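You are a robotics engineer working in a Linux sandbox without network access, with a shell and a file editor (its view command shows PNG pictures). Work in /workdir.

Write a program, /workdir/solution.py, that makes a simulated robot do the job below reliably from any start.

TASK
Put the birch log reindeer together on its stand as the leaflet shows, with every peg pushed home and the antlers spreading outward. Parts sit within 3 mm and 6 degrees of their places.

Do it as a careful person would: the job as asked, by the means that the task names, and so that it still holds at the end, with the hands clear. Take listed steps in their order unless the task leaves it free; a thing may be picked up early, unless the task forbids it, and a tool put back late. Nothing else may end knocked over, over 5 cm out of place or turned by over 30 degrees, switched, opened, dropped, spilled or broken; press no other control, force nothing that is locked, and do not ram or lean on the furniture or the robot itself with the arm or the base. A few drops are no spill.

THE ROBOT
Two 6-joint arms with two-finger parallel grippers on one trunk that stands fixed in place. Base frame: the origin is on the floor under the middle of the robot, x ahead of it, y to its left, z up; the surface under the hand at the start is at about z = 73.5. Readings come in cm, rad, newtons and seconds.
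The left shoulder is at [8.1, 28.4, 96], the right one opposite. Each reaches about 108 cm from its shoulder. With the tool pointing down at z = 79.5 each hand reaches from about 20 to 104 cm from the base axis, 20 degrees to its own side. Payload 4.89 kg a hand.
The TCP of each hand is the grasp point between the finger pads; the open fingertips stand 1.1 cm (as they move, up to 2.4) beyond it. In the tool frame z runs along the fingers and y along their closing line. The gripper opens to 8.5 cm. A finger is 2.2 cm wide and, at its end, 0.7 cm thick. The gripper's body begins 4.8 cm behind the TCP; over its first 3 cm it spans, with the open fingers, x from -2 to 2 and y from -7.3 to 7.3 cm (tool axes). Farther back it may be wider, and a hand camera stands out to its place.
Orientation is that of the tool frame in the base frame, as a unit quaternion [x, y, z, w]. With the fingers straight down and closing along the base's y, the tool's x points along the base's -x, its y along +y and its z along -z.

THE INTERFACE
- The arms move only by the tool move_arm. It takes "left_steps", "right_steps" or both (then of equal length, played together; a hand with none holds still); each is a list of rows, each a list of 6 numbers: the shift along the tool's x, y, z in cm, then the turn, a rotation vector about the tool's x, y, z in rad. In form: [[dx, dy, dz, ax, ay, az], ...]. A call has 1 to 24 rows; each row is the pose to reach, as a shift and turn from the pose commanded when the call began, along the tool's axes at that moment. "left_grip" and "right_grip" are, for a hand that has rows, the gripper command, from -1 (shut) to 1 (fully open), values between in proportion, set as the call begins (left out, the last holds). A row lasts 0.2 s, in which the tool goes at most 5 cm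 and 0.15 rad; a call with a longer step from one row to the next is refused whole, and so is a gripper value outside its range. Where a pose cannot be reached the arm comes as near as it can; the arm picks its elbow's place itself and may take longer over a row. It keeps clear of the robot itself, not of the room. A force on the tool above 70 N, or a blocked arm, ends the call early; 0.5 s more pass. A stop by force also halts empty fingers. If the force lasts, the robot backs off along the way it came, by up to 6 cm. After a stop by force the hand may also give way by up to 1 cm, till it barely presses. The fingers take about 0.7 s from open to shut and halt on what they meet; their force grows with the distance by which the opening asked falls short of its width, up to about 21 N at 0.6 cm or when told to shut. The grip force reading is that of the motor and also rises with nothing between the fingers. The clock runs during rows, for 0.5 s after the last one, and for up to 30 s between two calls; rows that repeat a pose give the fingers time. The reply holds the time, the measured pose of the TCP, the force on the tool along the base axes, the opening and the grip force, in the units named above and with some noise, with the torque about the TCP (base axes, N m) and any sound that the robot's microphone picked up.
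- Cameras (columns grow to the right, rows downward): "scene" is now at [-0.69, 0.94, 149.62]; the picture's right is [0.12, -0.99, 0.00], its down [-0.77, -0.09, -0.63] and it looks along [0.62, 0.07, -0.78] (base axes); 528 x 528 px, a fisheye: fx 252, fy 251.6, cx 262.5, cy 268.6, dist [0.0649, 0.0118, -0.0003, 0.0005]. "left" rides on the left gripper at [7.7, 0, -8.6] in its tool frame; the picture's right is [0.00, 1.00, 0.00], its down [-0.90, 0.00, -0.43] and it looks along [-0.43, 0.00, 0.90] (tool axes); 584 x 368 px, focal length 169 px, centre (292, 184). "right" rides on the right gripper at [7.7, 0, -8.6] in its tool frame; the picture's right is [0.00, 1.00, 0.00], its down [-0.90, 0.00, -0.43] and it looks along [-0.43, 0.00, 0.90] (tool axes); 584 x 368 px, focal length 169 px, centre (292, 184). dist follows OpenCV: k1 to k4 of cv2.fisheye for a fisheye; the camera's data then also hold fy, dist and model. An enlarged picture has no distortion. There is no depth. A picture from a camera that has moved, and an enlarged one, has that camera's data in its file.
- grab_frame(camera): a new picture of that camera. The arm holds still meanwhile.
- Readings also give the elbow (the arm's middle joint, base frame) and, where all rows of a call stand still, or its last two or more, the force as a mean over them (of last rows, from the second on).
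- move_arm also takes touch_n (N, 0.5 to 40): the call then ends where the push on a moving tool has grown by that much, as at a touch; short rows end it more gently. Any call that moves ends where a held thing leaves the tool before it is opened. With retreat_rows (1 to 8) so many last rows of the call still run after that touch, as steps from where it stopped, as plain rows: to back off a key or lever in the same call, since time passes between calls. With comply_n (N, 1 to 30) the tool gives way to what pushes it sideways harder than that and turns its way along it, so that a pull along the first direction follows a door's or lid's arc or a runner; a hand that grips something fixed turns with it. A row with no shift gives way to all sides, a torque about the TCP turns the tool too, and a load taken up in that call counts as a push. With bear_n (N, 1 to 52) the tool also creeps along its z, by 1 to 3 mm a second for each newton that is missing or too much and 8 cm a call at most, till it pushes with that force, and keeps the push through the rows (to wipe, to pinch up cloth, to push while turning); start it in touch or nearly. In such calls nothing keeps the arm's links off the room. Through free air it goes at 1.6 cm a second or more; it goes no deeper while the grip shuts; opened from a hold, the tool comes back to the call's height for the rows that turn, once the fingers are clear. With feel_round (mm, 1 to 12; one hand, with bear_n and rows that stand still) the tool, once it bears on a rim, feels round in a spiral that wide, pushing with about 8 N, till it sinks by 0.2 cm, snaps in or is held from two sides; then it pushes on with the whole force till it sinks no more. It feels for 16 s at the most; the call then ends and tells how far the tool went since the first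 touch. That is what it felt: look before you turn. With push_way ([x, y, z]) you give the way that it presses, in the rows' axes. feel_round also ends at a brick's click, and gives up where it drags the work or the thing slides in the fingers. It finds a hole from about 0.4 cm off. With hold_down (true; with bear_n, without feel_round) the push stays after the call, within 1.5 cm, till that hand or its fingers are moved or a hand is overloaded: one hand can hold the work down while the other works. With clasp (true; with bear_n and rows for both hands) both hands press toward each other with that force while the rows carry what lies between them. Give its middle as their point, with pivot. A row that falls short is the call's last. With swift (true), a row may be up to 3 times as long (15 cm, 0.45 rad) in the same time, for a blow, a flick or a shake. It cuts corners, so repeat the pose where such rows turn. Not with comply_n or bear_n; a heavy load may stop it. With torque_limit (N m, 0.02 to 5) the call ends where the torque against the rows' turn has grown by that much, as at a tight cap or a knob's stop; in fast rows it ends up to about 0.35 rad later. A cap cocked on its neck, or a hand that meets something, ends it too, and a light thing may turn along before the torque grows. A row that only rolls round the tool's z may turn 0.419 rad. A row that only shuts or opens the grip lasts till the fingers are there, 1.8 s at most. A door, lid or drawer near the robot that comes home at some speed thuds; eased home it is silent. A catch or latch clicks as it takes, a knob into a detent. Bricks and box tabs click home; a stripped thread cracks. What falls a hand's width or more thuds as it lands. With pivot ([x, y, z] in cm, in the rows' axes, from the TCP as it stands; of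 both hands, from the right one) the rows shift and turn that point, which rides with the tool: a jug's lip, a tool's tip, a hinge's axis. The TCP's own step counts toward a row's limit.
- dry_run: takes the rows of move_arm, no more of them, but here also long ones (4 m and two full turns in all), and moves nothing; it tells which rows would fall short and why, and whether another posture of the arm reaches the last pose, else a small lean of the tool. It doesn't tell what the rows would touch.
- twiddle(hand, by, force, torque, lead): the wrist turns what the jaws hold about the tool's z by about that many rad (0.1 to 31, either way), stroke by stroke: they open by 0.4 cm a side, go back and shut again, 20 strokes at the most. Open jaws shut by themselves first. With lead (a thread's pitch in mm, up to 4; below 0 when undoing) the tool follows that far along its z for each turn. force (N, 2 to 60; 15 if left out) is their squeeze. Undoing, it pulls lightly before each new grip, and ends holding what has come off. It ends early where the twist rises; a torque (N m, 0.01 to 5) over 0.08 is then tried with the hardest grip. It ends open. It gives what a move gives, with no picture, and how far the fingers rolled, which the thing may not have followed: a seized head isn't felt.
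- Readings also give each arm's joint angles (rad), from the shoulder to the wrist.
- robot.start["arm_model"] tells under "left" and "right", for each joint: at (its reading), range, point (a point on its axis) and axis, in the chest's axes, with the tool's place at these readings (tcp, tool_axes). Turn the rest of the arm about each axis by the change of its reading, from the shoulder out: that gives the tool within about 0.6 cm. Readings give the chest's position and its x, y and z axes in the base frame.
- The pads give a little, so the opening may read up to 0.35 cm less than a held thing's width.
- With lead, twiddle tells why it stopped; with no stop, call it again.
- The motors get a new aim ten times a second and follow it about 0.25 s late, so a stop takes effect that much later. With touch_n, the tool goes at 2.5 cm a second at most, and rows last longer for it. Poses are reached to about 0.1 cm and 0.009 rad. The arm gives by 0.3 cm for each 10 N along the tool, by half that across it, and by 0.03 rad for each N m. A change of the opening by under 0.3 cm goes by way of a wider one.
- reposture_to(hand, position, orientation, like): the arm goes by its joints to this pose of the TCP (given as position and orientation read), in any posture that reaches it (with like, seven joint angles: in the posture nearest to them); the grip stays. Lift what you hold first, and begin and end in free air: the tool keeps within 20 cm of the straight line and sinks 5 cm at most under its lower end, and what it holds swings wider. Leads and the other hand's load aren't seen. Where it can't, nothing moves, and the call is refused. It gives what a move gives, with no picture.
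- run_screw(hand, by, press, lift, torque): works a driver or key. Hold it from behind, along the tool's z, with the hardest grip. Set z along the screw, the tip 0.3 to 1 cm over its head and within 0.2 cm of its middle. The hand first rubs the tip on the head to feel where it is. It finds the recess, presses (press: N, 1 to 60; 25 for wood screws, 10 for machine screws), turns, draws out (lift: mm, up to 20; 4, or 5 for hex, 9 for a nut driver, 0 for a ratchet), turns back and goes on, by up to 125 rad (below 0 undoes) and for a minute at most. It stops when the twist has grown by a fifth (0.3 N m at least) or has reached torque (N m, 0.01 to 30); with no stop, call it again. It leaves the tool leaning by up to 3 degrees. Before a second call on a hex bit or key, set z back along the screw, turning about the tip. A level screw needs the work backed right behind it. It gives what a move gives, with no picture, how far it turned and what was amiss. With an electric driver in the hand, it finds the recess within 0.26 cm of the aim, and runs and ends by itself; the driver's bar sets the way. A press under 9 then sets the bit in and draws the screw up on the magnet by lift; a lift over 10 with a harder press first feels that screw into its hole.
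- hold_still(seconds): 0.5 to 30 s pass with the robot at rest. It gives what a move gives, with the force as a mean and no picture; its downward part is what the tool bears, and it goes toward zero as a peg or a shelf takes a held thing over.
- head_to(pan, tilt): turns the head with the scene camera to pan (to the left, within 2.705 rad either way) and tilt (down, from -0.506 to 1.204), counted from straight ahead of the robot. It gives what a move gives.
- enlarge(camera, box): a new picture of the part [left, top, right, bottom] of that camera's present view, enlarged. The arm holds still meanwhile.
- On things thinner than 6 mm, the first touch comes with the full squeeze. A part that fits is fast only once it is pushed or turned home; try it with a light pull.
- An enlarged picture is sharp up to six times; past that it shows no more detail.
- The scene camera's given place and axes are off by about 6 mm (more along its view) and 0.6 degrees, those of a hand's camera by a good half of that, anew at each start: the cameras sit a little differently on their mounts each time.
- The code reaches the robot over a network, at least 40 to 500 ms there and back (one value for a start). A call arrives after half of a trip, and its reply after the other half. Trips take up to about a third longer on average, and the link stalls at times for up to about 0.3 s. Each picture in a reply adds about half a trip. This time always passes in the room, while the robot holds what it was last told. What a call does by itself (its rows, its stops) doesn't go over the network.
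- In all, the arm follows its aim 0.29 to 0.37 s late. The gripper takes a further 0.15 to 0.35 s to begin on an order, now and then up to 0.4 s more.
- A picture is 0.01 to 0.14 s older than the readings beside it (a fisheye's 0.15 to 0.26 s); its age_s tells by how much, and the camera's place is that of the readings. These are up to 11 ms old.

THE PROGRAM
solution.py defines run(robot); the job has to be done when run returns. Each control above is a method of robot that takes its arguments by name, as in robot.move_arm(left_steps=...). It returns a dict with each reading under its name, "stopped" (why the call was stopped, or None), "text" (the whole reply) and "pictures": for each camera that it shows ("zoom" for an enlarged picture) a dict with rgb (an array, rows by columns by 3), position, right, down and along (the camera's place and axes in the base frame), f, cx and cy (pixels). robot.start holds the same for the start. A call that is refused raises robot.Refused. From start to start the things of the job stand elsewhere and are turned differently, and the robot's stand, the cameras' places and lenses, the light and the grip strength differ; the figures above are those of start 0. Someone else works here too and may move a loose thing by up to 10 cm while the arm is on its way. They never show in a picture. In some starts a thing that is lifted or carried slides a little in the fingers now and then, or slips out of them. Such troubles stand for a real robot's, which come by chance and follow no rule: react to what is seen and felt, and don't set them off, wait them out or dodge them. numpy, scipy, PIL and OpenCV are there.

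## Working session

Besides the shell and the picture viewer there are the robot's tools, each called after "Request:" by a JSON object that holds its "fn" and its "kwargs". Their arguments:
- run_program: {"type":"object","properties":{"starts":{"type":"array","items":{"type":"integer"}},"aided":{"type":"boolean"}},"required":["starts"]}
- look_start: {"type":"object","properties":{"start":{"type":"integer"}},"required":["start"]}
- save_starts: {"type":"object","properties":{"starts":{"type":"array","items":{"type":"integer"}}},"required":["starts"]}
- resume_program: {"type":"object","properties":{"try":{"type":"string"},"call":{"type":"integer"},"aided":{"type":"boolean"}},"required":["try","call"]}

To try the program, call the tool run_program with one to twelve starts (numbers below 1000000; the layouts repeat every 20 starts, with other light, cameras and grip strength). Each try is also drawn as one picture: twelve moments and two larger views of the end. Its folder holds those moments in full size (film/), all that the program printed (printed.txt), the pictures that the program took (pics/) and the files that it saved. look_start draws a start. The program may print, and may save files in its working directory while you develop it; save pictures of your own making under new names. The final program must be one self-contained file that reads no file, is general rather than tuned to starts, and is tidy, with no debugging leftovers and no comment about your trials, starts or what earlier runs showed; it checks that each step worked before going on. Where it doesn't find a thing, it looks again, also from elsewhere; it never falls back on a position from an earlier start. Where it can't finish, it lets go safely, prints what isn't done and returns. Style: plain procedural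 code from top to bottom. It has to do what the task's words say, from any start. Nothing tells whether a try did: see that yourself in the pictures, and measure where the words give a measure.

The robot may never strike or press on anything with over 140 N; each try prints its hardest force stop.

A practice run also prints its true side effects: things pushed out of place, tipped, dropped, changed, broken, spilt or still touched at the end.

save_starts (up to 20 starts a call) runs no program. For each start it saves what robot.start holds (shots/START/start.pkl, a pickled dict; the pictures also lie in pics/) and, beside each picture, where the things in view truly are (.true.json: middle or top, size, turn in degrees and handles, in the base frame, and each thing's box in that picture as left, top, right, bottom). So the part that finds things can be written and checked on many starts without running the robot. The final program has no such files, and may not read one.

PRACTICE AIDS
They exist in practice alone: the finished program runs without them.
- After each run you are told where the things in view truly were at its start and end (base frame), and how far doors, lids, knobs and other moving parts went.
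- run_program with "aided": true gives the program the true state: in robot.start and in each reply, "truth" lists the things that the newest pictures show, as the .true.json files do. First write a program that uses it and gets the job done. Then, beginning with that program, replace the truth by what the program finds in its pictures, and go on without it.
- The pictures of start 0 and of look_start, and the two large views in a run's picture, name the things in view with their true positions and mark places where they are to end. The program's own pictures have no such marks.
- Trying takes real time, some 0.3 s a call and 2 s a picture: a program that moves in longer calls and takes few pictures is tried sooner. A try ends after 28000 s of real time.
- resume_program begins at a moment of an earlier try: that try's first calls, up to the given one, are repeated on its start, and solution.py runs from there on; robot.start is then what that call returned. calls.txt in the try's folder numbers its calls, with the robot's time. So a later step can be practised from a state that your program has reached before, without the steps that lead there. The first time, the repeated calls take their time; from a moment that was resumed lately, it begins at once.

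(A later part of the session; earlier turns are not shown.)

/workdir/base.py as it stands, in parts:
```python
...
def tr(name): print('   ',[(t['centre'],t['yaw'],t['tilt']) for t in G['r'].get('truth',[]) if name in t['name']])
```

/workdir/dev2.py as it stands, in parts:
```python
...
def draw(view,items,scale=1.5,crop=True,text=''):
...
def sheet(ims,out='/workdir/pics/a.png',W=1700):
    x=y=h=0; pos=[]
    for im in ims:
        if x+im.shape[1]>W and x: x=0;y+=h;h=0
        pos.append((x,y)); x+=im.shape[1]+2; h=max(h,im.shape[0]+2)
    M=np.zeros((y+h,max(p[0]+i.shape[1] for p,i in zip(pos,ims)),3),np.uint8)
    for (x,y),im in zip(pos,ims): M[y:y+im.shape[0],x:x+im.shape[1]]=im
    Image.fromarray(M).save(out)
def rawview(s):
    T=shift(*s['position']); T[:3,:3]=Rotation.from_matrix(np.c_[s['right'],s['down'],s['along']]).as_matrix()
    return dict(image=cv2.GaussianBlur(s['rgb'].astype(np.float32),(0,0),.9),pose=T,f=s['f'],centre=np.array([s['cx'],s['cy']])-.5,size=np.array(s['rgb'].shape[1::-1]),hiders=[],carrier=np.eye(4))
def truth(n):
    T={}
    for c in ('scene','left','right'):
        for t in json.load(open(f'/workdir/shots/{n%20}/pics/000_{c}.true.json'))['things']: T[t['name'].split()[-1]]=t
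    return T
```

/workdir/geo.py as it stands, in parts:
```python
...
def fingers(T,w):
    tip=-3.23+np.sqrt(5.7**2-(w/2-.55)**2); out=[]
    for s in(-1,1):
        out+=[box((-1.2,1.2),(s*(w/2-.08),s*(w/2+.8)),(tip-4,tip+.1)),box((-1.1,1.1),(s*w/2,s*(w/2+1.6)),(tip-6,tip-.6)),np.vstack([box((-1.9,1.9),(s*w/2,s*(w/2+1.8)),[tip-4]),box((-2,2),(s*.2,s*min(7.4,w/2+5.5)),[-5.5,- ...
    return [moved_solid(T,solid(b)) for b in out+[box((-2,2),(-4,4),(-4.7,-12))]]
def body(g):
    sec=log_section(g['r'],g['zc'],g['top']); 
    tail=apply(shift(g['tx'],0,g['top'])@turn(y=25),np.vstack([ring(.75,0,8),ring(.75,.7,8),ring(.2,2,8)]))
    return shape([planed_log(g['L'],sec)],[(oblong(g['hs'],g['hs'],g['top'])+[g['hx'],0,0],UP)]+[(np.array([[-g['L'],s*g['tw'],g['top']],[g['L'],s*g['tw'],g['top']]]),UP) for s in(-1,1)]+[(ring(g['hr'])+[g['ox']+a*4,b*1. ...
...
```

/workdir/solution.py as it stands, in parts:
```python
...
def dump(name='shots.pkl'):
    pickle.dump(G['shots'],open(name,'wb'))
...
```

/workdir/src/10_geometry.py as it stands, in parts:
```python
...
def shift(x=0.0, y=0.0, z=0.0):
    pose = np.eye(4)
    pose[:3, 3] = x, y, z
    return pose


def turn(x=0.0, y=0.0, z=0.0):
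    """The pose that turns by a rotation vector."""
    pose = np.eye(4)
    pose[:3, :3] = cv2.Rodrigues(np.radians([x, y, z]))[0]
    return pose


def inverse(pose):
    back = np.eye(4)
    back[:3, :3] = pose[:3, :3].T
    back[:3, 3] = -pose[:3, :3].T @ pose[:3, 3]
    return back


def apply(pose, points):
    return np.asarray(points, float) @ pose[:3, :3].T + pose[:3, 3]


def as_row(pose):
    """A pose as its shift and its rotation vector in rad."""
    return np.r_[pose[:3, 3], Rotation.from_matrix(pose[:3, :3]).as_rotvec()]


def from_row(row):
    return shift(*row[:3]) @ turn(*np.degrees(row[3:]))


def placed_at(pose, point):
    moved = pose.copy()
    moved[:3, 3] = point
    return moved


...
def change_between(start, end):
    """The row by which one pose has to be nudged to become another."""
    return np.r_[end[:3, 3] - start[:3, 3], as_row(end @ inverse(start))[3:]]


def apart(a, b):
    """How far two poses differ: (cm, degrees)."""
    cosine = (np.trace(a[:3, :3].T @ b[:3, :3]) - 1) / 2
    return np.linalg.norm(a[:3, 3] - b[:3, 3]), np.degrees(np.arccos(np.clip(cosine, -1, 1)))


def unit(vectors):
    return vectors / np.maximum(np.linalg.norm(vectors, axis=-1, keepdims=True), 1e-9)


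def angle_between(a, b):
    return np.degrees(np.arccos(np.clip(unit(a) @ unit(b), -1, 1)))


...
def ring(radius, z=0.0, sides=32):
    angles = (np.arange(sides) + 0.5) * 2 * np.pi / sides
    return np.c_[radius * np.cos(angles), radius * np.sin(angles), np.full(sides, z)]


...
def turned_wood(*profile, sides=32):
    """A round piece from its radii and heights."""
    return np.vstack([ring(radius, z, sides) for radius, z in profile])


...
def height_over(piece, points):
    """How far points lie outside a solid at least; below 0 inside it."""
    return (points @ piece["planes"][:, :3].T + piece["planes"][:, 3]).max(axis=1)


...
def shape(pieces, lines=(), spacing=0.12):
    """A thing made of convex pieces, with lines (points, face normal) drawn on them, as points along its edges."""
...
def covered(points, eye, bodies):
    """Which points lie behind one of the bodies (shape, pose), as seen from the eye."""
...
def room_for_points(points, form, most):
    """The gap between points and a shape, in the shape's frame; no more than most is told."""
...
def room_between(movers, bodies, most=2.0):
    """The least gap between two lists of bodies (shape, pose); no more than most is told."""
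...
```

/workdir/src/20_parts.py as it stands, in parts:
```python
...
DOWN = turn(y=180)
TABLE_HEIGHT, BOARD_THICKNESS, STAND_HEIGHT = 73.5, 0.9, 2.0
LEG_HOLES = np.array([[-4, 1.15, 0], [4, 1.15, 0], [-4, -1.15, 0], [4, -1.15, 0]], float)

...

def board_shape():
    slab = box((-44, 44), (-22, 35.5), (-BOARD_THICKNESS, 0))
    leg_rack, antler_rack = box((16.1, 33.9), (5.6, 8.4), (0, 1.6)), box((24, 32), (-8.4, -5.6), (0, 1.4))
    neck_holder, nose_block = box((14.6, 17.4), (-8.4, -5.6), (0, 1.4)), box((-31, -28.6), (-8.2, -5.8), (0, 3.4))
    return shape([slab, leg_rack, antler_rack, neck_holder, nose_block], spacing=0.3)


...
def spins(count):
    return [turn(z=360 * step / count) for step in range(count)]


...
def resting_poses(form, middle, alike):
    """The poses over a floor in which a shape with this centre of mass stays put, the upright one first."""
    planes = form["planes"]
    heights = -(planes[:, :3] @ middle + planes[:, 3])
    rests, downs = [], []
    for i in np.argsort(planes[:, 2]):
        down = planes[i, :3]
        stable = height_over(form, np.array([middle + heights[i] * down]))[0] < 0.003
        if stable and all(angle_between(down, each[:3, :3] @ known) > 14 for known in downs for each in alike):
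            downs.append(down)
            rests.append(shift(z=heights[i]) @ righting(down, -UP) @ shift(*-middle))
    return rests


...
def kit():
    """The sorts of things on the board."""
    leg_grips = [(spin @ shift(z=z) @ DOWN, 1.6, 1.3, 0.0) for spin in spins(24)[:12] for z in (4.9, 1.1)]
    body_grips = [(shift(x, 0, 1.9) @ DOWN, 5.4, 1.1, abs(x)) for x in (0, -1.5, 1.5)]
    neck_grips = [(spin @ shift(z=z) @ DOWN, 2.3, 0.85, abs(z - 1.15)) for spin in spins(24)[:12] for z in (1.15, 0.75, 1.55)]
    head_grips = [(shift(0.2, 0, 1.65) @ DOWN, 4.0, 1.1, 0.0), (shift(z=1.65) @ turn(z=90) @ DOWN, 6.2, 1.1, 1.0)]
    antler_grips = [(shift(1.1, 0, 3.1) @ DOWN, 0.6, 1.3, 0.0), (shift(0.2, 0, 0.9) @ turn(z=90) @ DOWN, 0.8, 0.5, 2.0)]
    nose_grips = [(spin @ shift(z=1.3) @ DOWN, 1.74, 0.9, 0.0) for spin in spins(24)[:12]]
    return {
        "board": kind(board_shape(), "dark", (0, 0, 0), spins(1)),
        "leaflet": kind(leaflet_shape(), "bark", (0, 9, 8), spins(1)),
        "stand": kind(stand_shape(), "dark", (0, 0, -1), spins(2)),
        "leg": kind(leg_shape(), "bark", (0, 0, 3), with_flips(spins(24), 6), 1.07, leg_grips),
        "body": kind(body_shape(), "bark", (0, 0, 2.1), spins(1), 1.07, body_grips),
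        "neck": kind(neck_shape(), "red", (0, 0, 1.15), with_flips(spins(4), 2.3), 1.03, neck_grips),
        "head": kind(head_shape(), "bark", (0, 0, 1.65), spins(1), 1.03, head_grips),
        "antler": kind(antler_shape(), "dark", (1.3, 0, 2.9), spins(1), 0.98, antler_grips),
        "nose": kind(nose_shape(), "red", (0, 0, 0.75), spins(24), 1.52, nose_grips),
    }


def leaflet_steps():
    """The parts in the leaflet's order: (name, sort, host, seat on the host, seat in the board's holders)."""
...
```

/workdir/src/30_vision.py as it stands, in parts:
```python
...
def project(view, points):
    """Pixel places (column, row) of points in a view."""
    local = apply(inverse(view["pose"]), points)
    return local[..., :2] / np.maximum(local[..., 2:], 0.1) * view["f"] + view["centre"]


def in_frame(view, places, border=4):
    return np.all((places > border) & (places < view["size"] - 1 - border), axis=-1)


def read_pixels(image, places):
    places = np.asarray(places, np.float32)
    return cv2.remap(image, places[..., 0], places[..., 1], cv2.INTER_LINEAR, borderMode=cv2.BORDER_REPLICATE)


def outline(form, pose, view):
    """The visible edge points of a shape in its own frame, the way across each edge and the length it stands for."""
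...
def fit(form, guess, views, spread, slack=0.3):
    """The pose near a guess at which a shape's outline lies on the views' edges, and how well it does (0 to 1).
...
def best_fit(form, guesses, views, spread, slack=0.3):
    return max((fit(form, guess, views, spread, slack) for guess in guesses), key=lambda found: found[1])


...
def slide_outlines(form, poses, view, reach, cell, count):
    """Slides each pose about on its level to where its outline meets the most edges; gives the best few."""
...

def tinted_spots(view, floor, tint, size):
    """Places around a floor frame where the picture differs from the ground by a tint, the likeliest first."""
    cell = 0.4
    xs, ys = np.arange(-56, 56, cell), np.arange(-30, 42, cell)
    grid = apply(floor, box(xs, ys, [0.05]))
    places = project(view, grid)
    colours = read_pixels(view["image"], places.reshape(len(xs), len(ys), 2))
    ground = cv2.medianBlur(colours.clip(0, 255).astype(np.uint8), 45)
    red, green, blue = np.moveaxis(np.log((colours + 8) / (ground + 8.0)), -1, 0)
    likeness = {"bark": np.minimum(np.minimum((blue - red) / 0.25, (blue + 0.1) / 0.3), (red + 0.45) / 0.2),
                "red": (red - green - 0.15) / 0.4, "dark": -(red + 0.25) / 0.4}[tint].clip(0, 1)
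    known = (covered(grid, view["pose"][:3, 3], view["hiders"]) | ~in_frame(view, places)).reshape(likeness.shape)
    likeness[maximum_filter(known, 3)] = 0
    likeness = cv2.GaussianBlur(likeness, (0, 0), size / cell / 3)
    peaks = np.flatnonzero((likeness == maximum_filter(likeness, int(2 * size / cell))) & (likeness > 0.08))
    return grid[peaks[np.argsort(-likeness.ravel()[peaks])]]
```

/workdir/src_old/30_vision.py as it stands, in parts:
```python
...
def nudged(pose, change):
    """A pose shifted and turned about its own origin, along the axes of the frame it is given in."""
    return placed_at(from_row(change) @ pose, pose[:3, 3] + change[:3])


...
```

View /workdir/pics/a.png

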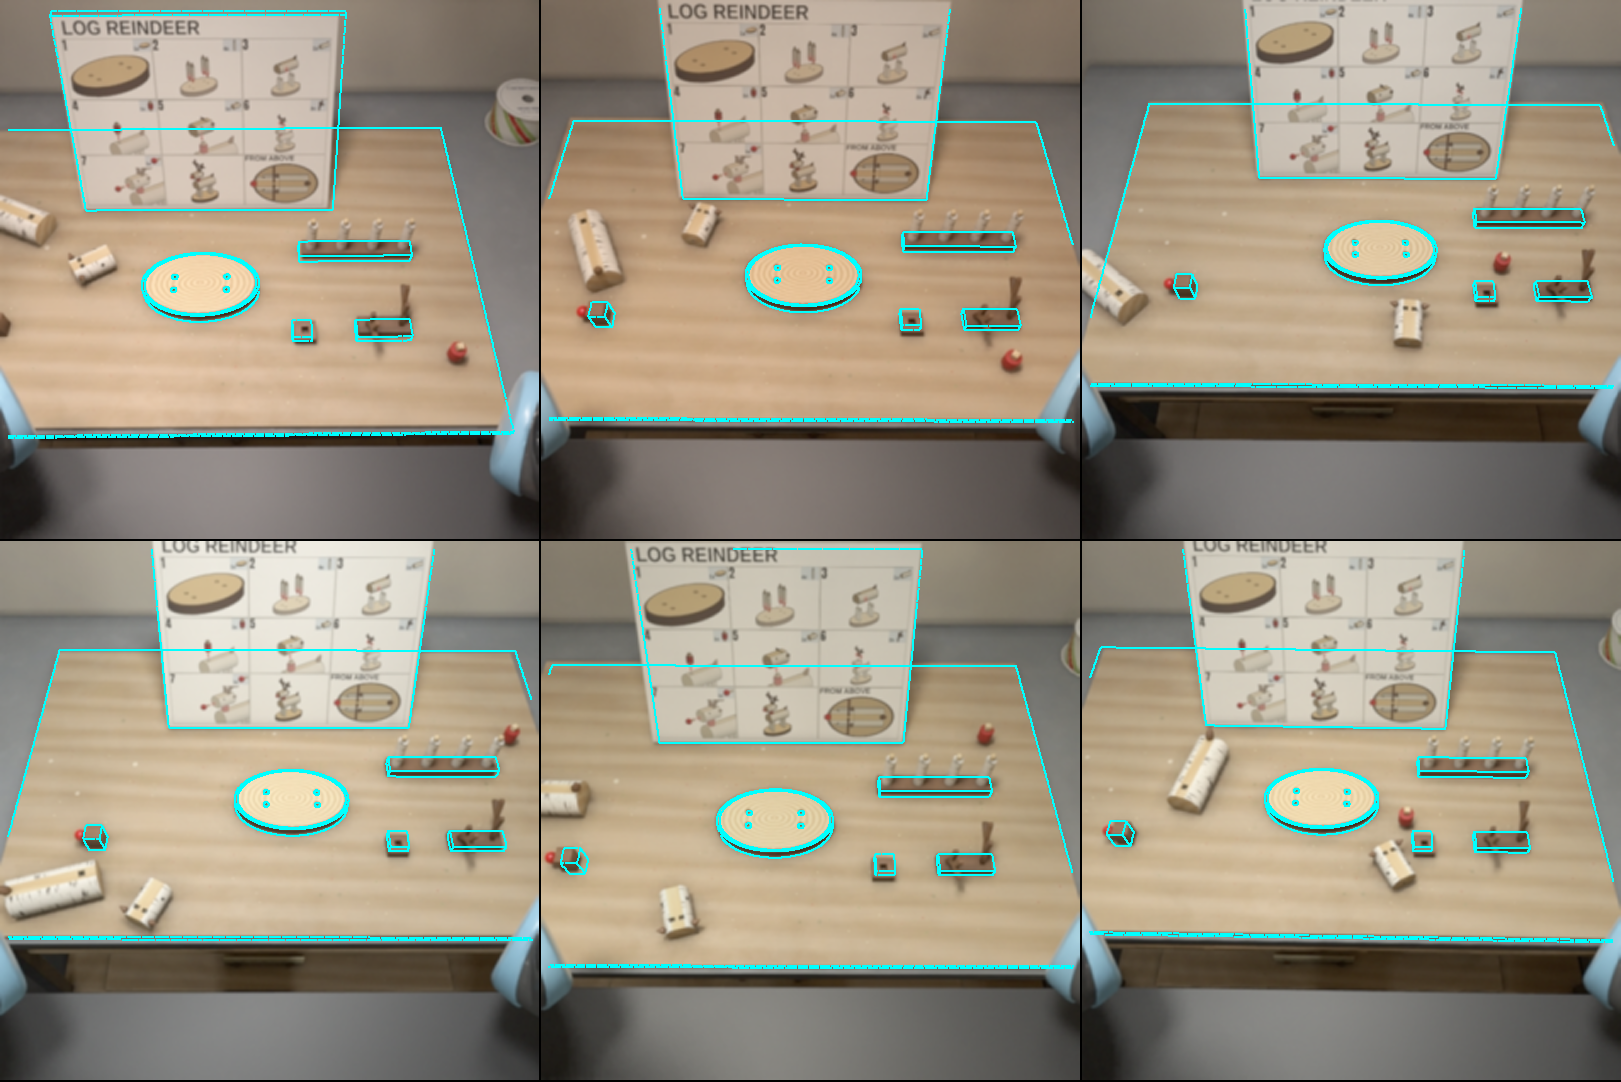

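```bash
cd /workdir && python - <<'E'
import re
s=open('src/20_parts.py').read()
s=s.replace('''        stable = height_over(form, np.array([middle + heights[i] * down]))[0] < 0.003
''','''        stable = heights[i] < heights.min() + 1.1 and height_over(form, np.array([middle + heights[i] * down]))[0] < 0.003
''').replace('"red", (0, 0, 0.75)','"red", (0, 0, 0.6)')
open('src/20_parts.py','w').write(s)
E
cat > t2.py <<'E'
exec(open('dev2.py').read())
K=kit()
for n,k in K.items(): print(n,[(np.round(r[2,:3],2).tolist()) for r in k.rests])
ims=[]
for n in range(10):
    sh=pickle.load(open(f'runs/008_start{n}/shots.pkl','rb')); tr=truth(n)
    full=rawview(sh[1]); 
    s=.6; v=dict(full,image=cv2.resize(full['image'],None,fx=s,fy=s,interpolation=cv2.INTER_AREA),f=full['f']*s,centre=(full['centre']+.5)*s-.5); v['size']=np.array(v['image'].shape[1::-1])
    S,sc=fit(K['stand'].form,shift(*tr['stand']['centre'][:2],76.4)@turn(z=-90),[v],(2,2,0,0,0,10),1.5)
    B,sb=fit(K['board'].form,S@shift(z=-2),[v],(2,2,0,0,0,10),.6)
    off=S[:2,3]-tr['stand']['centre'][:2]
    v['hiders']=[(K['stand'].form,S),(K['board'].form,B),(K['leaflet'].form,B@shift(0,16.2,0))]+[(K[k].form,B@h) for _,k,_,_,h in leaflet_steps() if h is not None]
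    for name in('body','head','neck'):
        k=K[name]; t=time.time()
        sp=tinted_spots(v,B,k.tint,2.0 if name=='neck' else 4)
        out=[]
        best=None
        for p in sp[:4]:
            eye=v['pose'][:3,3]; p=p+(eye-p)*(k.middle[2]+.6)/(eye[2]-p[2])
            cand=[dict(rawview(x),hiders=v['hiders']) for x in sh[1:]]
            cand=[c for c in cand if in_frame(c,project(c,p),40)]
            if not cand: out.append('out'); continue
            c=cand[-1]
            poses=[shift(p[0],p[1],74.4)@turn(z=a)@k.rests[0] for a in range(0,90 if name=='neck' else 360,10)]
            T,sc=best_fit(k.form,slide_outlines(k.form,poses,c,3,.3,4),[c],(1,1,0,0,0,10),.3)
            e=apply(T,k.middle)[:2]-off-tr[name]['centre'][:2]; dy=(np.degrees(as_row(T)[5])-tr[name]['yaw']+180)%360-180
            out.append('%.2f(%.1f %.0f)'%(sc,np.linalg.norm(e),dy))
            if best is None or sc>best[0]: best=(sc,T,c)
        print(n,name,len(sp),out,'%.1fs'%(time.time()-t))
        if best: v['hiders'].append((k.form,best[1])); ims.append(draw(dict(best[2],hiders=[]),[(k.form,best[1])],1.3,text='%d %.2f'%(n,best[0])))
sheet(ims)
E
python t2.py
```

```text
board [[0.0, 0.0, 1.0]]
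leaflet [[0.0, 0.88, -0.47]]
stand [[0.0, 0.0, 1.0], [0.0, 0.0, -1.0]]
leg [[0.26, 0.97, -0.0]]
body [[0.0, 0.0, 1.0], [0.0, 0.75, 0.66], [0.0, -0.75, 0.66], [0.0, 0.89, 0.46], [0.0, -0.89, 0.46], [0.0, 0.93, -0.38], [0.0, -0.93, -0.38], [0.0, -0.81, -0.59], [0.0, 0.81, -0.59], [0.14, 0.0, -0.99]]
neck [[0.0, 0.0, 1.0], [0.0, -1.0, 0.0], [0.38, 0.92, 0.0], [-0.71, 0.71, 0.0]]
head [[0.0, 0.0, 1.0], [0.0, 0.61, 0.79], [0.0, -0.61, 0.79], [0.0, 0.85, 0.52], [0.0, -0.85, 0.52], [0.22, -0.89, -0.4], [0.22, 0.89, -0.4], [0.0, 0.0, -1.0]]
antler [[0.0, -1.0, 0.0], [0.0, 1.0, 0.0], [0.99, 0.0, -0.1]]
nose [[0.48, 0.84, 0.26], [-0.14, -0.14, -0.98]]
0 body 29 ['0.24(83.2 94)', '0.62(1.0 0)', '0.32(34.3 -31)', '0.26(20.1 -125)'] 6.7s
0 head 28 ['0.25(64.7 -143)', '0.29(27.7 71)', '0.76(0.3 -0)', '0.22(29.9 148)'] 5.5s
0 neck 12 ['0.71(0.7 -82)', '0.32(11.8 -93)', '0.25(58.8 -36)', '0.39(49.5 -22)'] 4.0s
1 body 28 ['0.27(71.4 -60)', '0.76(0.6 0)', '0.32(20.8 65)', '0.27(26.4 8)'] 6.6s
1 head 31 ['0.26(60.9 -158)', '0.84(0.3 -1)', '0.26(36.4 -127)', 'out'] 4.4s
1 neck 12 ['0.78(0.4 -94)', '0.26(63.9 -74)', '0.33(9.6 -133)', '0.41(29.2 -143)'] 4.0s
2 body 27 ['0.38(68.9 37)', '0.38(22.2 -142)', '0.77(0.3 -0)', '0.22(43.1 8)'] 6.2s
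2 head 26 ['0.27(29.9 -168)', '0.29(44.6 40)', '0.79(0.2 -0)', '0.40(50.2 95)'] 5.6s
2 neck 13 ['0.81(0.3 85)', '0.32(24.8 62)', '0.29(55.9 60)', '0.40(57.0 56)'] 2.9s
3 body 30 ['0.28(63.7 37)', '0.81(1.0 -0)', '0.24(12.2 162)', '0.28(79.3 -16)'] 5.2s
3 head 29 ['0.23(47.3 -9)', '0.79(0.7 0)', '0.17(68.2 -42)', '0.41(48.5 115)'] 5.7s
3 neck 12 ['0.69(0.8 -164)', '0.28(80.2 151)', '0.29(38.8 175)', '0.30(80.2 -140)'] 3.4s
4 body 31 ['0.77(0.8 -0)', '0.27(79.0 -126)', '0.26(27.0 -56)', '0.20(32.4 -79)'] 6.1s
4 head 30 ['0.25(53.3 -10)', '0.28(18.3 -28)', '0.76(0.0 -0)', '0.23(51.2 -105)'] 4.8s
4 neck 11 ['0.79(0.5 -102)', '0.33(75.7 -170)', '0.29(40.8 -152)', '0.27(40.7 -155)'] 2.6s
5 body 26 ['0.21(34.3 33)', '0.72(0.4 -1)', '0.34(61.6 103)', '0.23(31.9 -137)'] 5.0s
5 head 26 ['0.28(43.0 141)', '0.26(28.5 120)', '0.75(0.5 -1)', '0.34(57.1 -119)'] 3.8s
5 neck 9 ['0.77(0.4 -92)', '0.34(29.9 -24)', '0.40(24.4 -95)', '0.40(24.4 -95)'] 3.0s
6 body 27 ['0.73(0.7 -0)', '0.28(76.4 -156)', '0.27(32.9 92)', '0.22(46.4 47)'] 5.3s
6 head 28 ['0.25(32.1 20)', '0.28(39.1 4)', '0.78(0.3 -0)', '0.36(48.8 -75)'] 6.1s
6 neck 9 ['0.89(0.1 -94)', '0.32(20.7 -118)', '0.29(47.9 -100)', '0.30(47.8 -50)'] 2.4s
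7 body 26 ['0.23(81.1 41)', '0.81(0.2 0)', '0.25(34.3 95)', '0.22(16.6 149)'] 4.7s
7 head 26 ['0.26(68.7 -107)', '0.28(19.9 84)', '0.83(0.4 0)', '0.17(74.2 -86)'] 4.1s
7 neck 8 ['0.73(0.3 78)', '0.35(32.7 91)', '0.45(32.5 154)', '0.32(32.2 159)'] 3.5s
8 body 24 ['0.85(0.1 -1)', '0.85(0.1 -1)', '0.28(60.6 -152)', '0.27(17.1 -83)'] 5.4s
8 head 24 ['0.25(42.4 -158)', '0.29(27.5 -152)', '0.83(0.3 -0)', '0.17(62.4 -165)'] 6.1s
8 neck 15 ['0.82(0.4 -91)', 'out', '0.24(44.3 -73)', '0.29(16.7 -57)'] 2.8s
9 body 28 ['0.66(0.6 0)', '0.29(72.6 -3)', '0.28(34.2 -111)', '0.23(41.2 -79)'] 6.5s
9 head 29 ['0.23(32.2 117)', '0.27(35.7 125)', '0.66(0.1 1)', '0.38(52.2 21)'] 5.9s
9 neck 8 ['0.75(0.4 -10)', '0.24(58.1 -28)', '0.28(27.8 -21)', '0.29(27.6 -9)'] 2.9s
```

View /workdir/pics/a.png

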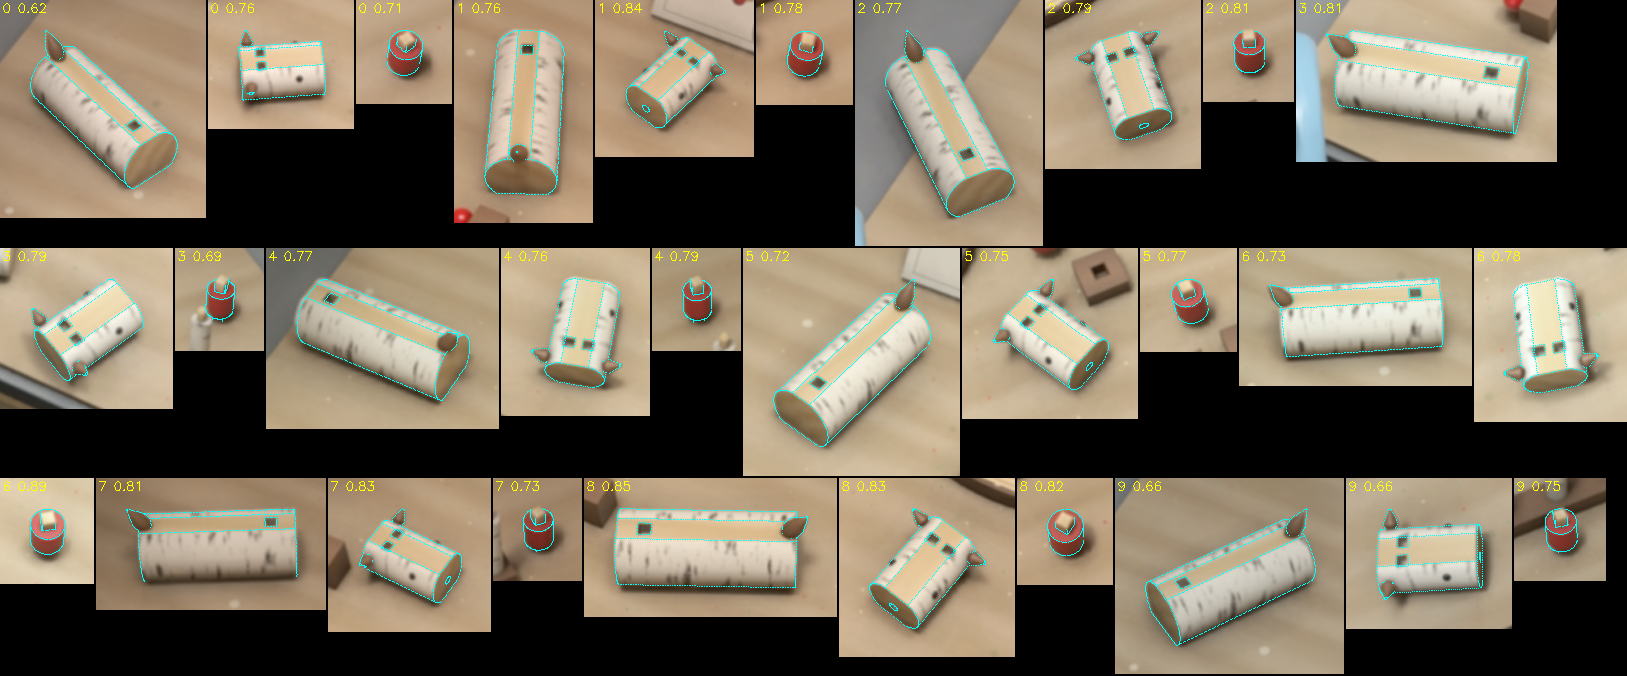

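```bash
cd /workdir && python - <<'E'
s=open('src/30_vision.py').read()
i=s.index('def tinted_spots')
s=s[:i]+'''def tinted_spots(view, board, tint, size):
    """Places on and around the board where the picture differs from the ground by a tint, the likeliest first."""
    cell = 0.4
    xs, ys = np.arange(-56, 56, cell), np.arange(-26, 42, cell)
    grid = box(xs, ys, [0.05])
    on_board = over_board(grid).reshape(len(xs), len(ys))
    grid = apply(board, grid)
    places = project(view, grid)
    known = (covered(grid, view["pose"][:3, 3], view["hiders"]) | ~in_frame(view, places)).reshape(on_board.shape)
    if not np.any(on_board & ~known):
        return []
    colours = read_pixels(view["image"], places.reshape(len(xs), len(ys), 2))
    ground = cv2.medianBlur(colours.clip(0, 255).astype(np.uint8), 45).astype(np.float32)
    ground[on_board] = np.median(colours[on_board & ~known], axis=0)
    red, green, blue = np.moveaxis(np.log((colours + 8) / (ground + 8)), -1, 0)
    likeness = {"bark": np.minimum(np.minimum((blue - red) / 0.25, (blue + 0.1) / 0.3), (red + 0.45) / 0.2),
                "red": (red - green - 0.15) / 0.4, "dark": -(red + 0.35) / 0.4}[tint].clip(0, 1)
    likeness = likeness * np.where(on_board, 1.0, 0.25) * ~maximum_filter(known, 3)
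    likeness = cv2.GaussianBlur(likeness, (0, 0), size / cell / 3)
    peaks = np.flatnonzero((likeness == maximum_filter(likeness, int(2 * size / cell))) & (likeness > 0.04))
    return grid[peaks[np.argsort(-likeness.ravel()[peaks])]]
'''
open('src/30_vision.py','w').write(s)
s=open('src/20_parts.py').read()
s=s.replace('''def board_shape():
    slab = box((-44, 44), (-22, 35.5), (-BOARD_THICKNESS, 0))
''','''def over_board(points):
    """Which points, in the board's frame, lie over it."""
    return np.all((points[..., :2] > BOARD_EDGES[:, 0]) & (points[..., :2] < BOARD_EDGES[:, 1]), axis=-1)


def board_shape():
    slab = box(*BOARD_EDGES, (-BOARD_THICKNESS, 0))
''').replace('''LEG_HOLES =''','''BOARD_EDGES = np.array([[-44, 44], [-22, 35.5]])
LEG_HOLES =''',1)
open('src/20_parts.py','w').write(s)
E
cat > src/40_arms.py <<'E'


# ---------------------------------------------------------------- the arms

HANDS = ("left", "right")
OTHER = {"left": "right", "right": "left"}
WIDEST = 8.5
CAMERA_PLACE = np.array([7.7, 0.0, -8.7])
CAMERA_AXES = turn(y=-25.56) @ turn(z=90)
TRAVEL_ROOM = 1.2


class Trouble(Exception):
    """A step has not worked."""


def call(job, control, **arguments):
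    """Calls a control of the robot and keeps the newest readings."""
    try:
        reply = getattr(job.robot, control)(**arguments)
    except job.robot.Refused as refusal:
        raise Trouble(f"{control} was refused: {refusal}") from refusal
    if "left_position" in reply:
        job.reading = reply
    return reply


def tool_pose(job, hand):
    pose = shift(*job.reading[hand + "_position"])
    pose[:3, :3] = Rotation.from_quat(job.reading[hand + "_orientation"]).as_matrix()
    return pose


def opening(job, hand):
    return job.reading[hand + "_gripper_width"]


def lean(pose):
    """How far a tool is from pointing straight down."""
    return np.degrees(np.arccos(np.clip(-pose[2, 2], -1, 1)))


def fingertip(width):
    """How far the fingertips stand beyond the TCP at an opening."""
    return np.sqrt(5.7 ** 2 - (width / 2 - 0.55) ** 2) - 3.23


def gripper_shape(job, width):
    """The hand with its camera and wrist at an opening."""
    width = round(float(np.clip(width, 0, WIDEST)), 1)
    if width not in job.grippers:
        half, tip = width / 2, fingertip(width)
        finger = [box((-1.1, 1.1), (half, half + 0.72), (tip - 3.9, tip)),
                  box((-0.9, 0.9), (half + 0.7, half + 1.5), (tip - 4.2, tip - 0.7)),
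                  np.vstack([box((-1.95, 1.95), (half + 0.1, half + 1.7), [tip - 3.9]),
                             box((-1.95, 1.95), (0.6, min(half + 4.5, 7.3)), (tip - 7.3, -8.0))])]
        hand = [box((-2, 2), (-3, 3), (-8, -4.8)), turned_wood((4.3, -7.8), (4.8, -30), sides=12),
                box((3.5, 9.3), (-1.6, 1.6), (-13, -8.9))]
        job.grippers[width] = shape(finger + [piece * [1, -1, 1] for piece in finger] + hand, spacing=0.2)
    return job.grippers[width]


def things(job, *left_out):
    """The things that stand where they were last seen, as bodies (shape, pose)."""
    return [(job.kinds[name].form, pose) for name, pose in job.poses.items() if name not in left_out]


def hand_bodies(job, hand, pose=None):
    """A hand and what it holds, where it is or at a pose."""
    pose = tool_pose(job, hand) if pose is None else pose
    bodies = [(gripper_shape(job, opening(job, hand)), pose)]
    if job.held and job.held.hand == hand:
        bodies.append((job.kinds[job.held.name].form, pose @ job.held.pose))
    return bodies


def room(job, movers, bodies):
    """The least gap between bodies that move and the others, the table included."""
    lowest = min(apply(pose, form["corners"])[:, 2].min() for form, pose in movers)
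    return room_between(movers, bodies, min(2.0, lowest - TABLE_HEIGHT))


def read_arm(start, hand):
    """An arm's joints in the base frame."""
    model = start["arm_model"][hand]
    chest = shift(*start["chest position"])
    chest[:3, :3] = np.transpose(start["chest axes"])
    tool = shift(*model["tcp"])
    tool[:3, :3] = Rotation.from_matrix(np.transpose(model["tool_axes"])).as_matrix()
    return SimpleNamespace(at=np.array(model["at"]), limits=np.array(model["range"]), tool=chest @ tool,
                           points=apply(chest, model["point"]), axes=unit(np.array(model["axis"])) @ chest[:3, :3].T)


def arm_posture(arm, joints):
    """The tool's pose and each joint's point and axis at these joint angles."""
    motion, points, axes = np.eye(4), [], []
    for point, axis, angle in zip(arm.points, arm.axes, joints - arm.at):
        points.append(apply(motion, point))
        axes.append(motion[:3, :3] @ axis)
        step = turn(*np.degrees(angle * axis))
        motion = motion @ placed_at(step, point - step[:3, :3] @ point)
    return motion @ arm.tool, np.array(points), np.array(axes)


def joints_for(arm, joints, target):
    """The joint angles next to the given ones that put the tool at a pose, or None."""
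    for _ in range(25):
        tool, points, axes = arm_posture(arm, joints)
        miss = change_between(tool, target) * [1, 1, 1, 30, 30, 30]
        if np.linalg.norm(miss) < 0.2:
            return joints
        jacobian = np.c_[np.cross(axes, tool[:3, 3] - points), 30 * axes].T
        step = jacobian.T @ np.linalg.solve(jacobian @ jacobian.T + 2 * np.eye(6), miss)
        joints = joints + step / max(1.0, np.abs(step).max() / 0.4)
    return None


def posture_is_free(arm, joints, bodies):
    """Whether joint angles keep off their limits and off the wrist's dead point, and the links off the bodies."""
    moving = arm.limits[:, 1] > arm.limits[:, 0]
    if np.any(moving & ((joints < arm.limits[:, 0] + 0.1) | (joints > arm.limits[:, 1] - 0.1))):
        return False
    _, points, axes = arm_posture(arm, joints)
    if np.linalg.norm(np.cross(axes[4], axes[6])) < 0.35:
        return False
    corners = [points[3], points[4], points[5], points[5] + axes[5] * ((points[6] - points[5]) @ axes[5])]
    links = np.vstack([np.linspace(a, b, 6) for a, b in zip(corners, corners[1:])])
    return links[:, 2].min() > TABLE_HEIGHT + 9 and all(
        room_for_points(apply(inverse(pose), links), form, 8.0) > 7.0 for form, pose in bodies)


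def in_reach(job, hand, pose, bodies):
    """Whether an arm can hold its tool at a pose."""
    arm = job.arms[hand]
    joints = joints_for(arm, arm.at, pose)
    if joints is None:
        return False
    return posture_is_free(arm, np.r_[joints[:-1], (joints[-1] + np.pi) % (2 * np.pi) - np.pi], bodies)


def leg_of_way(start, end, step, twist, long_way=False):
    """Poses from one to another, at most a step (cm) and a twist (rad) apart, easing in and out."""
    change = change_between(start, end)
    if long_way:
        change[3:] -= 2 * np.pi * unit(change[3:])
    count = int(np.ceil(max(1.5 * np.linalg.norm(change[:3]) / step, np.linalg.norm(change[3:]) / twist, 1)))
    return [nudged(start, np.r_[change[:3] * part ** 2 * (3 - 2 * part), change[3:] * part])
            for part in np.arange(1, count + 1) / count]


def way_is_free(job, hand, legs):
    """Whether a hand, its load and its arm pass all things along legs (start, end, long way, room needed)."""
    arm, joints = job.arms[hand], np.array(job.reading[hand + "_joint angles"])
    bodies = things(job) + hand_bodies(job, OTHER[hand])
    for start, end, long_way, needed in legs:
        for pose in leg_of_way(start, end, 2.0, 0.2, long_way):
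            joints = joints_for(arm, joints, pose)
            if joints is None or not posture_is_free(arm, joints, bodies):
                return False
            if room(job, hand_bodies(job, hand, pose), bodies) < needed:
                return False
    return True


def robot_agrees(job, hand, poses):
    """Whether the robot itself expects to reach these poses one after another."""
    back = inverse(tool_pose(job, hand))
    picked = sorted(set(np.linspace(0, len(poses) - 1, 12).round().astype(int)))
    reply = call(job, "dry_run", **{hand + "_steps": [as_row(back @ poses[i]).tolist() for i in picked]})
    return "fall short" not in reply["text"]


def find_way(job, hand, target, onward=None):
    """Poses that take a hand to a target clear of all things, straight or over the top; None if there are none."""
    start = tool_pose(job, hand)
    bodies = things(job) + hand_bodies(job, OTHER[hand])
    leaving, arriving = (min(TRAVEL_ROOM, room(job, hand_bodies(job, hand, pose), bodies) - 0.1) for pose in (start, target))
    distance, twist = apart(start, target)
    if arriving < 0.1:
        return None
    for long_way in (False, True) if twist > 20 else (False,):
        ways = [[(start, target, long_way, min(leaving, arriving) if distance < 3 and twist < 20 else TRAVEL_ROOM)]]
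        for rise in (0, 4, 9, 15, 24):
            height = max(start[2, 3], target[2, 3]) + rise
            up, over = (placed_at(pose, [pose[0, 3], pose[1, 3], height]) for pose in (start, target))
            ways.append([(start, up, False, leaving), (up, over, long_way, TRAVEL_ROOM), (over, target, False, arriving)])
        for legs in ways:
            if way_is_free(job, hand, legs):
                poses = [pose for a, b, around, _ in legs for pose in leg_of_way(a, b, 4.5, 0.14, around)]
                if distance < 3 and twist < 20 and onward is None:
                    return poses
                if robot_agrees(job, hand, poses + ([] if onward is None else [onward])):
                    return poses
                break
    return None


def follow(job, hand, poses, **options):
    """Moves a hand through poses; gives the reason if it was stopped on the way."""
    while poses:
        now = tool_pose(job, hand)
        distance, twist = apart(now, job.aims[hand])
        back = inverse(now if distance < 1.0 and twist < 2.0 else job.aims[hand])
        now_poses, poses = poses[:20], poses[20:]
        if poses:
            back = inverse(job.aims[hand]) if distance > 0.15 else back
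        rows = [as_row(back @ pose).tolist() for pose in now_poses]
        stopped = call(job, "move_arm", **{hand + "_steps": rows}, **options)["stopped"]
        job.aims[hand] = tool_pose(job, hand) if stopped else now_poses[-1]
        if stopped:
            return stopped
    return None


def slide(job, hand, target, step=1.0, **options):
    """Moves a hand straight to a pose near by; gives the reason if it was stopped."""
    poses = leg_of_way(tool_pose(job, hand), target, step, 0.08)
    return follow(job, hand, poses, **options)


def set_opening(job, hand, width):
    """Opens or shuts the fingers where the hand stands."""
    if width == 0 or abs(opening(job, hand) - width) > 0.15:
        grip = float(np.clip(2 * width / WIDEST - 1, -1, 1))
        call(job, "move_arm", **{hand + "_steps": [[0.0] * 6], hand + "_grip": grip})


def check_hold(job):
    """Makes sure that the part in hand is still between the fingers."""
    held = job.held
    if held and opening(job, held.hand) < min(held.width - 0.45, 0.6 * held.width + 0.1) + 0.15 * (held.width < 1):
        job.held = None
        raise Trouble(f"the {held.name} has left the fingers")


def take_way(job, hand, poses):
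    stopped = follow(job, hand, poses)
    check_hold(job)
    if stopped or apart(tool_pose(job, hand), poses[-1])[0] > 1.0:
        raise Trouble(f"the {hand} hand did not get to its place: {stopped or 'it fell short'}")


def travel(job, hand, target):
    poses = find_way(job, hand, target)
    if poses is None:
        raise Trouble(f"there is no free way for the {hand} hand")
    take_way(job, hand, poses)


def park(job, hand):
    """Takes a hand up and out to its own side, out of the other's way and the head camera's sight."""
    place = shift(45, 53 if hand == "left" else -53, 108) @ DOWN
    if apart(tool_pose(job, hand), place)[0] > 2:
        travel(job, hand, place)
E
cat > src/50_looking.py <<'E'


# ---------------------------------------------------------------- looking

SURE = 0.55
LIKELY = 0.45
ON_LEVEL = (1.0, 1.0, 0, 0, 0, 10)
LYING = (1.0, 1.0, 0.1, 3, 3, 10)
SEATED = (0.1, 0.1, 0.1, 3, 3, 3)


def camera_axes(shot):
    axes = np.eye(4)
    axes[:3, :3] = Rotation.from_matrix(np.c_[shot["right"], shot["down"], shot["along"]]).as_matrix()
    return axes


def blind_view(job, camera, pose):
    """A camera's whole view from a pose, without an image."""
    shot = job.robot.start["pictures"][camera]
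    return {"pose": pose, "f": shot["f"], "centre": np.array([shot["cx"], shot["cy"]]) - 0.5,
            "size": np.array(shot["rgb"].shape[1::-1]), "hiders": [], "carrier": np.eye(4)}


def pixel_box(job, camera, points):
    """The part of a camera's picture that shows some points."""
    if camera == "scene":
        view = blind_view(job, camera, job.head)
        bent = job.robot.start["pictures"]["scene"].get("dist", np.zeros(4))
        local = apply(inverse(job.head), points)
        angle = np.arctan2(np.linalg.norm(local[:, :2], axis=1), local[:, 2])[:, None]
        places = view["centre"] + view["f"] * unit(local[:, :2]) * angle * np.polyval(np.r_[bent[::-1], 1], angle ** 2)
    else:
        view = blind_view(job, camera, tool_pose(job, camera) @ job.mounts[camera])
        places = project(view, points)
    low, high = places.min(axis=0), places.max(axis=0)
    half = view["size"] / 2 * np.clip(((high - low) / view["size"]).max(), 1 / 6, 1)
    middle = np.clip((low + high) / 2, half, view["size"] - half)
    return [int(value) for value in np.r_[middle - half, middle + half]]


def picture(job, camera, points=None):
    """A new view from a camera, enlarged around some points if these are given."""
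    if camera != "scene" and job.settled is not job.reading:
        job.settled = call(job, "hold_still", seconds=0.5)
    if points is not None:
        shot = call(job, "enlarge", camera=camera, box=pixel_box(job, camera, points))["pictures"]["zoom"]
    elif camera == "scene":
        middle = job.robot.start["pictures"]["scene"]["rgb"].shape[0] / 2
        shot = call(job, "enlarge", camera=camera, box=[int(middle * part) for part in (0.4, 0.4, 1.6, 1.6)])["pictures"]["zoom"]
    else:
        shot = call(job, "grab_frame", camera=camera)["pictures"][camera]
    view = {"image": cv2.GaussianBlur(shot["rgb"].astype(np.float32), (0, 0), 0.9), "f": shot["f"],
            "centre": np.array([shot["cx"], shot["cy"]]) - 0.5, "size": np.array(shot["rgb"].shape[1::-1]),
            "carrier": np.eye(4), "hiders": [(gripper_shape(job, opening(job, hand)), tool_pose(job, hand))
                                             for hand in HANDS]}
    if camera == "scene":
        job.head = view["pose"] = placed_at(camera_axes(shot), shot["position"] + job.head_offset)
    else:
        view["tool"] = placed_at(camera_axes(shot) @ inverse(CAMERA_AXES), job.reading[camera + "_position"])
        view["pose"] = view["tool"] @ job.mounts[camera]
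    return view


def around(job, name, pose, margin):
    """The corners of a box around a thing at a pose."""
    corners = job.kinds[name].form["corners"]
    return apply(pose, box(*np.c_[corners.min(axis=0) - margin, corners.max(axis=0) + margin]))


def views_of(job, name, views):
    """Views in which all else that is known may hide a thing."""
    others = things(job, name)
    if job.held and job.held.name != name:
        others = others + hand_bodies(job, job.held.hand)[1:]
    return [dict(view, hiders=view["hiders"] + others) for view in views]


def refit(job, name, views, spread, slack=0.3, enough=LIKELY):
    """Corrects a thing's pose from views; tells whether it was seen there."""
    pose, score = fit(job.kinds[name].form, job.poses[name], views_of(job, name, views), spread, slack)
    if score >= enough:
        job.poses[name] = pose
    return score >= enough


def floor_under(job, point):
    """The height of the stand, the board or the table at a place."""
    stand, board = job.poses["stand"], job.poses["board"]
    if height_over(job.kinds["stand"].form, apply(inverse(stand), [point]) * [1, 1, 0] - 1.0 * UP)[0] < 0:
        return stand[2, 3]
    return board[2, 3] - BOARD_THICKNESS * (not over_board(apply(inverse(board), point)))


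def recognise(job, name, view, point):
    """The pose in which a loose part best explains a view around a point, and its score."""
    sort = job.kinds[name]
    view, = views_of(job, name, [view])
    floor = shift(point[0], point[1], floor_under(job, point))
    best = (None, 0.0)
    for rests, spread in ((sort.rests[:1], ON_LEVEL), (sort.rests[1:], LYING)):
        if rests and best[1] < SURE + 0.1:
            poses = [floor @ spin @ rest for rest in rests for spin in spins(36)]
            guesses = slide_outlines(sort.form, poses, view, 3.0, 0.3, 6)
            if guesses:
                pose, score = best_fit(sort.form, guesses, [view], spread)
                best = (pose, score) if score > best[1] + 0.03 else best
    return best


def seek_with(job, name, camera, tries=5):
    """Looks for a loose part in all that a camera sees; tells whether it was found."""
    sort = job.kinds[name]
    wide, = views_of(job, name, [picture(job, camera)])
    height, size = (sort.rests[0] @ shift(*sort.middle))[2, 3], sort.form["radius"]
    for spot in tinted_spots(wide, job.poses["board"], sort.tint, min(size, 4.0))[:tries]:
        eye = wide["pose"][:3, 3]
        point = spot + (eye - spot) * height / (eye[2] - spot[2])
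        close = picture(job, camera, point + box(*[(-size - 1, size + 1)] * 2, (-2, 2)))
        pose, score = recognise(job, name, close, point)
        if score >= SURE:
            job.poses[name] = pose
            return True
    return False


def nearer_hand(point):
    return "left" if point[1] > 0 else "right"


def look_down_on(job, hand, point, distance=11.0):
    """Brings a hand's camera over a point, turning the hand as little as it can."""
    now = tool_pose(job, hand)
    heading = np.degrees(np.arctan2(-now[1, 0], -now[0, 0]))
    for rise, twist in product((0, 6, 14), (0, 45, -45, 90, -90, 135, -135, 180)):
        pose = shift(*point) @ turn(z=heading + twist) @ DOWN @ shift(-1.0, 0, -distance - rise)
        bodies = things(job)
        if in_reach(job, hand, pose, bodies) and room(job, hand_bodies(job, hand, pose), bodies) > TRAVEL_ROOM + 0.2:
            poses = find_way(job, hand, pose)
            if poses:
                return take_way(job, hand, poses)
    raise Trouble(f"the {hand} hand finds no place to look from")


def seek(job, name):
    """Finds a loose part anew: with the head camera, and failing that with the hand cameras over the board."""
    job.poses.pop(name, None)
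    for hand in HANDS:
        park(job, hand)
    if seek_with(job, name, "scene"):
        return
    for x, y in product((-30, -10, 30, 10), (-10, 8)):
        point = apply(job.poses["board"], [x, y, 0])
        hand = nearer_hand(point)
        park(job, OTHER[hand])
        look_down_on(job, hand, point, 26.0)
        if seek_with(job, name, hand, tries=3):
            return
    raise Trouble(f"the {name} is nowhere to be seen")


def find_fixtures(job):
    """Finds the stand, the board with its holders and the leaflet with the head camera."""
    top = TABLE_HEIGHT + BOARD_THICKNESS + STAND_HEIGHT

    def locate(name, poses, view, reach):
        form = job.kinds[name].form
        guesses = slide_outlines(form, poses, view, reach, 0.6, 3)
        pose, score = best_fit(form, guesses, [view], ON_LEVEL, 0.6) if guesses else (None, 0.0)
        if score >= LIKELY:
            job.poses[name] = pose
        return score >= LIKELY

    for pan, tilt in ((0.0, 1.0), (0.4, 0.95), (-0.4, 0.95), (0.0, 0.75)):
        job.poses.clear()
        call(job, "head_to", pan=pan, tilt=tilt)
        call(job, "hold_still", seconds=0.5)
        view = picture(job, "scene")
        eye, sight = view["pose"][:3, 3], view["pose"][:3, 2]
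        middle = shift(*eye + sight * (top - eye[2]) / sight[2])
        if not locate("stand", [middle @ spin for spin in spins(36)[:18]], view, 27):
            continue
        under = job.poses["stand"] @ shift(z=-STAND_HEIGHT)
        if not locate("board", [under @ turn(z=a + b) for a in (0, 180) for b in range(-6, 7, 3)], view, 12):
            continue
        if locate("leaflet", [job.poses["board"] @ shift(y=16) @ turn(z=a) for a in range(-15, 16, 3)], view, 9):
            job.poses["stand"] = most_like(job.poses["stand"], job.poses["board"], job.kinds["stand"].alike)
            return
    raise Trouble("the stand, the board and the leaflet are not all to be seen")


def most_like(pose, model, alike):
    """Of the poses in which a thing looks the same, the one that is turned most like a model."""
    return min((pose @ each for each in alike), key=lambda each: apart(each, model)[1])


def sight_holes(job, hand):
    """Views of the stand from several poses of a hand, each with the pixel places of the four holes."""
    stand = job.kinds["stand"].form
    hole = shape([turned_wood((0.2, -1), (0.2, -0.5), sides=4)], [(ring(0.41), UP)])
    side = 1 if hand == "left" else -1
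    sightings = []
    for twist, tilt, point in ((0, 0, (-2, 0, 19)), (0, 25, (-1, 0, 11)), (70, 0, (0, 0, 8)), (0, -22, (0, 0, 11)),
                               (-70, 0, (-1, 0, 10)), (0, 0, (-2, -20 * side, 10))):
        pose = shift(*job.poses["stand"][:3, 3]) @ turn(z=twist) @ turn(y=tilt) @ DOWN @ inverse(shift(*point))
        poses = find_way(job, hand, pose)
        if poses is None:
            continue
        take_way(job, hand, poses)
        view = picture(job, hand, apply(job.poses["stand"], box((-6.5, 6.5), (-3.5, 3.5), [0])))
        seen, score = fit(stand, job.poses["stand"], [view], (1, 1, 1, 0, 0, 2), 0.8)
        holes = [fit(hole, seen @ shift(*place), [view], (0.2, 0.2, 0, 0, 0, 0), 0.08) for place in LEG_HOLES]
        if min(score for _, score in holes) >= LIKELY:
            sightings.append((hand, view, np.array([project(view, found[:3, 3]) for found, _ in holes])))
    if len(sightings) < 4:
        raise Trouble(f"the {hand} camera has not seen the stand's holes often enough")
    return sightings


def calibrate(job):
    """Finds how the hand cameras sit on their mounts, and with that where the stand truly is."""
    sightings = []
    for hand in HANDS:
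        sightings += sight_holes(job, hand)
        park(job, hand)

    def unpack(values):
        mounts = {hand: job.mounts[hand] @ from_row(values[6 * i:6 * i + 6]) for i, hand in enumerate(HANDS)}
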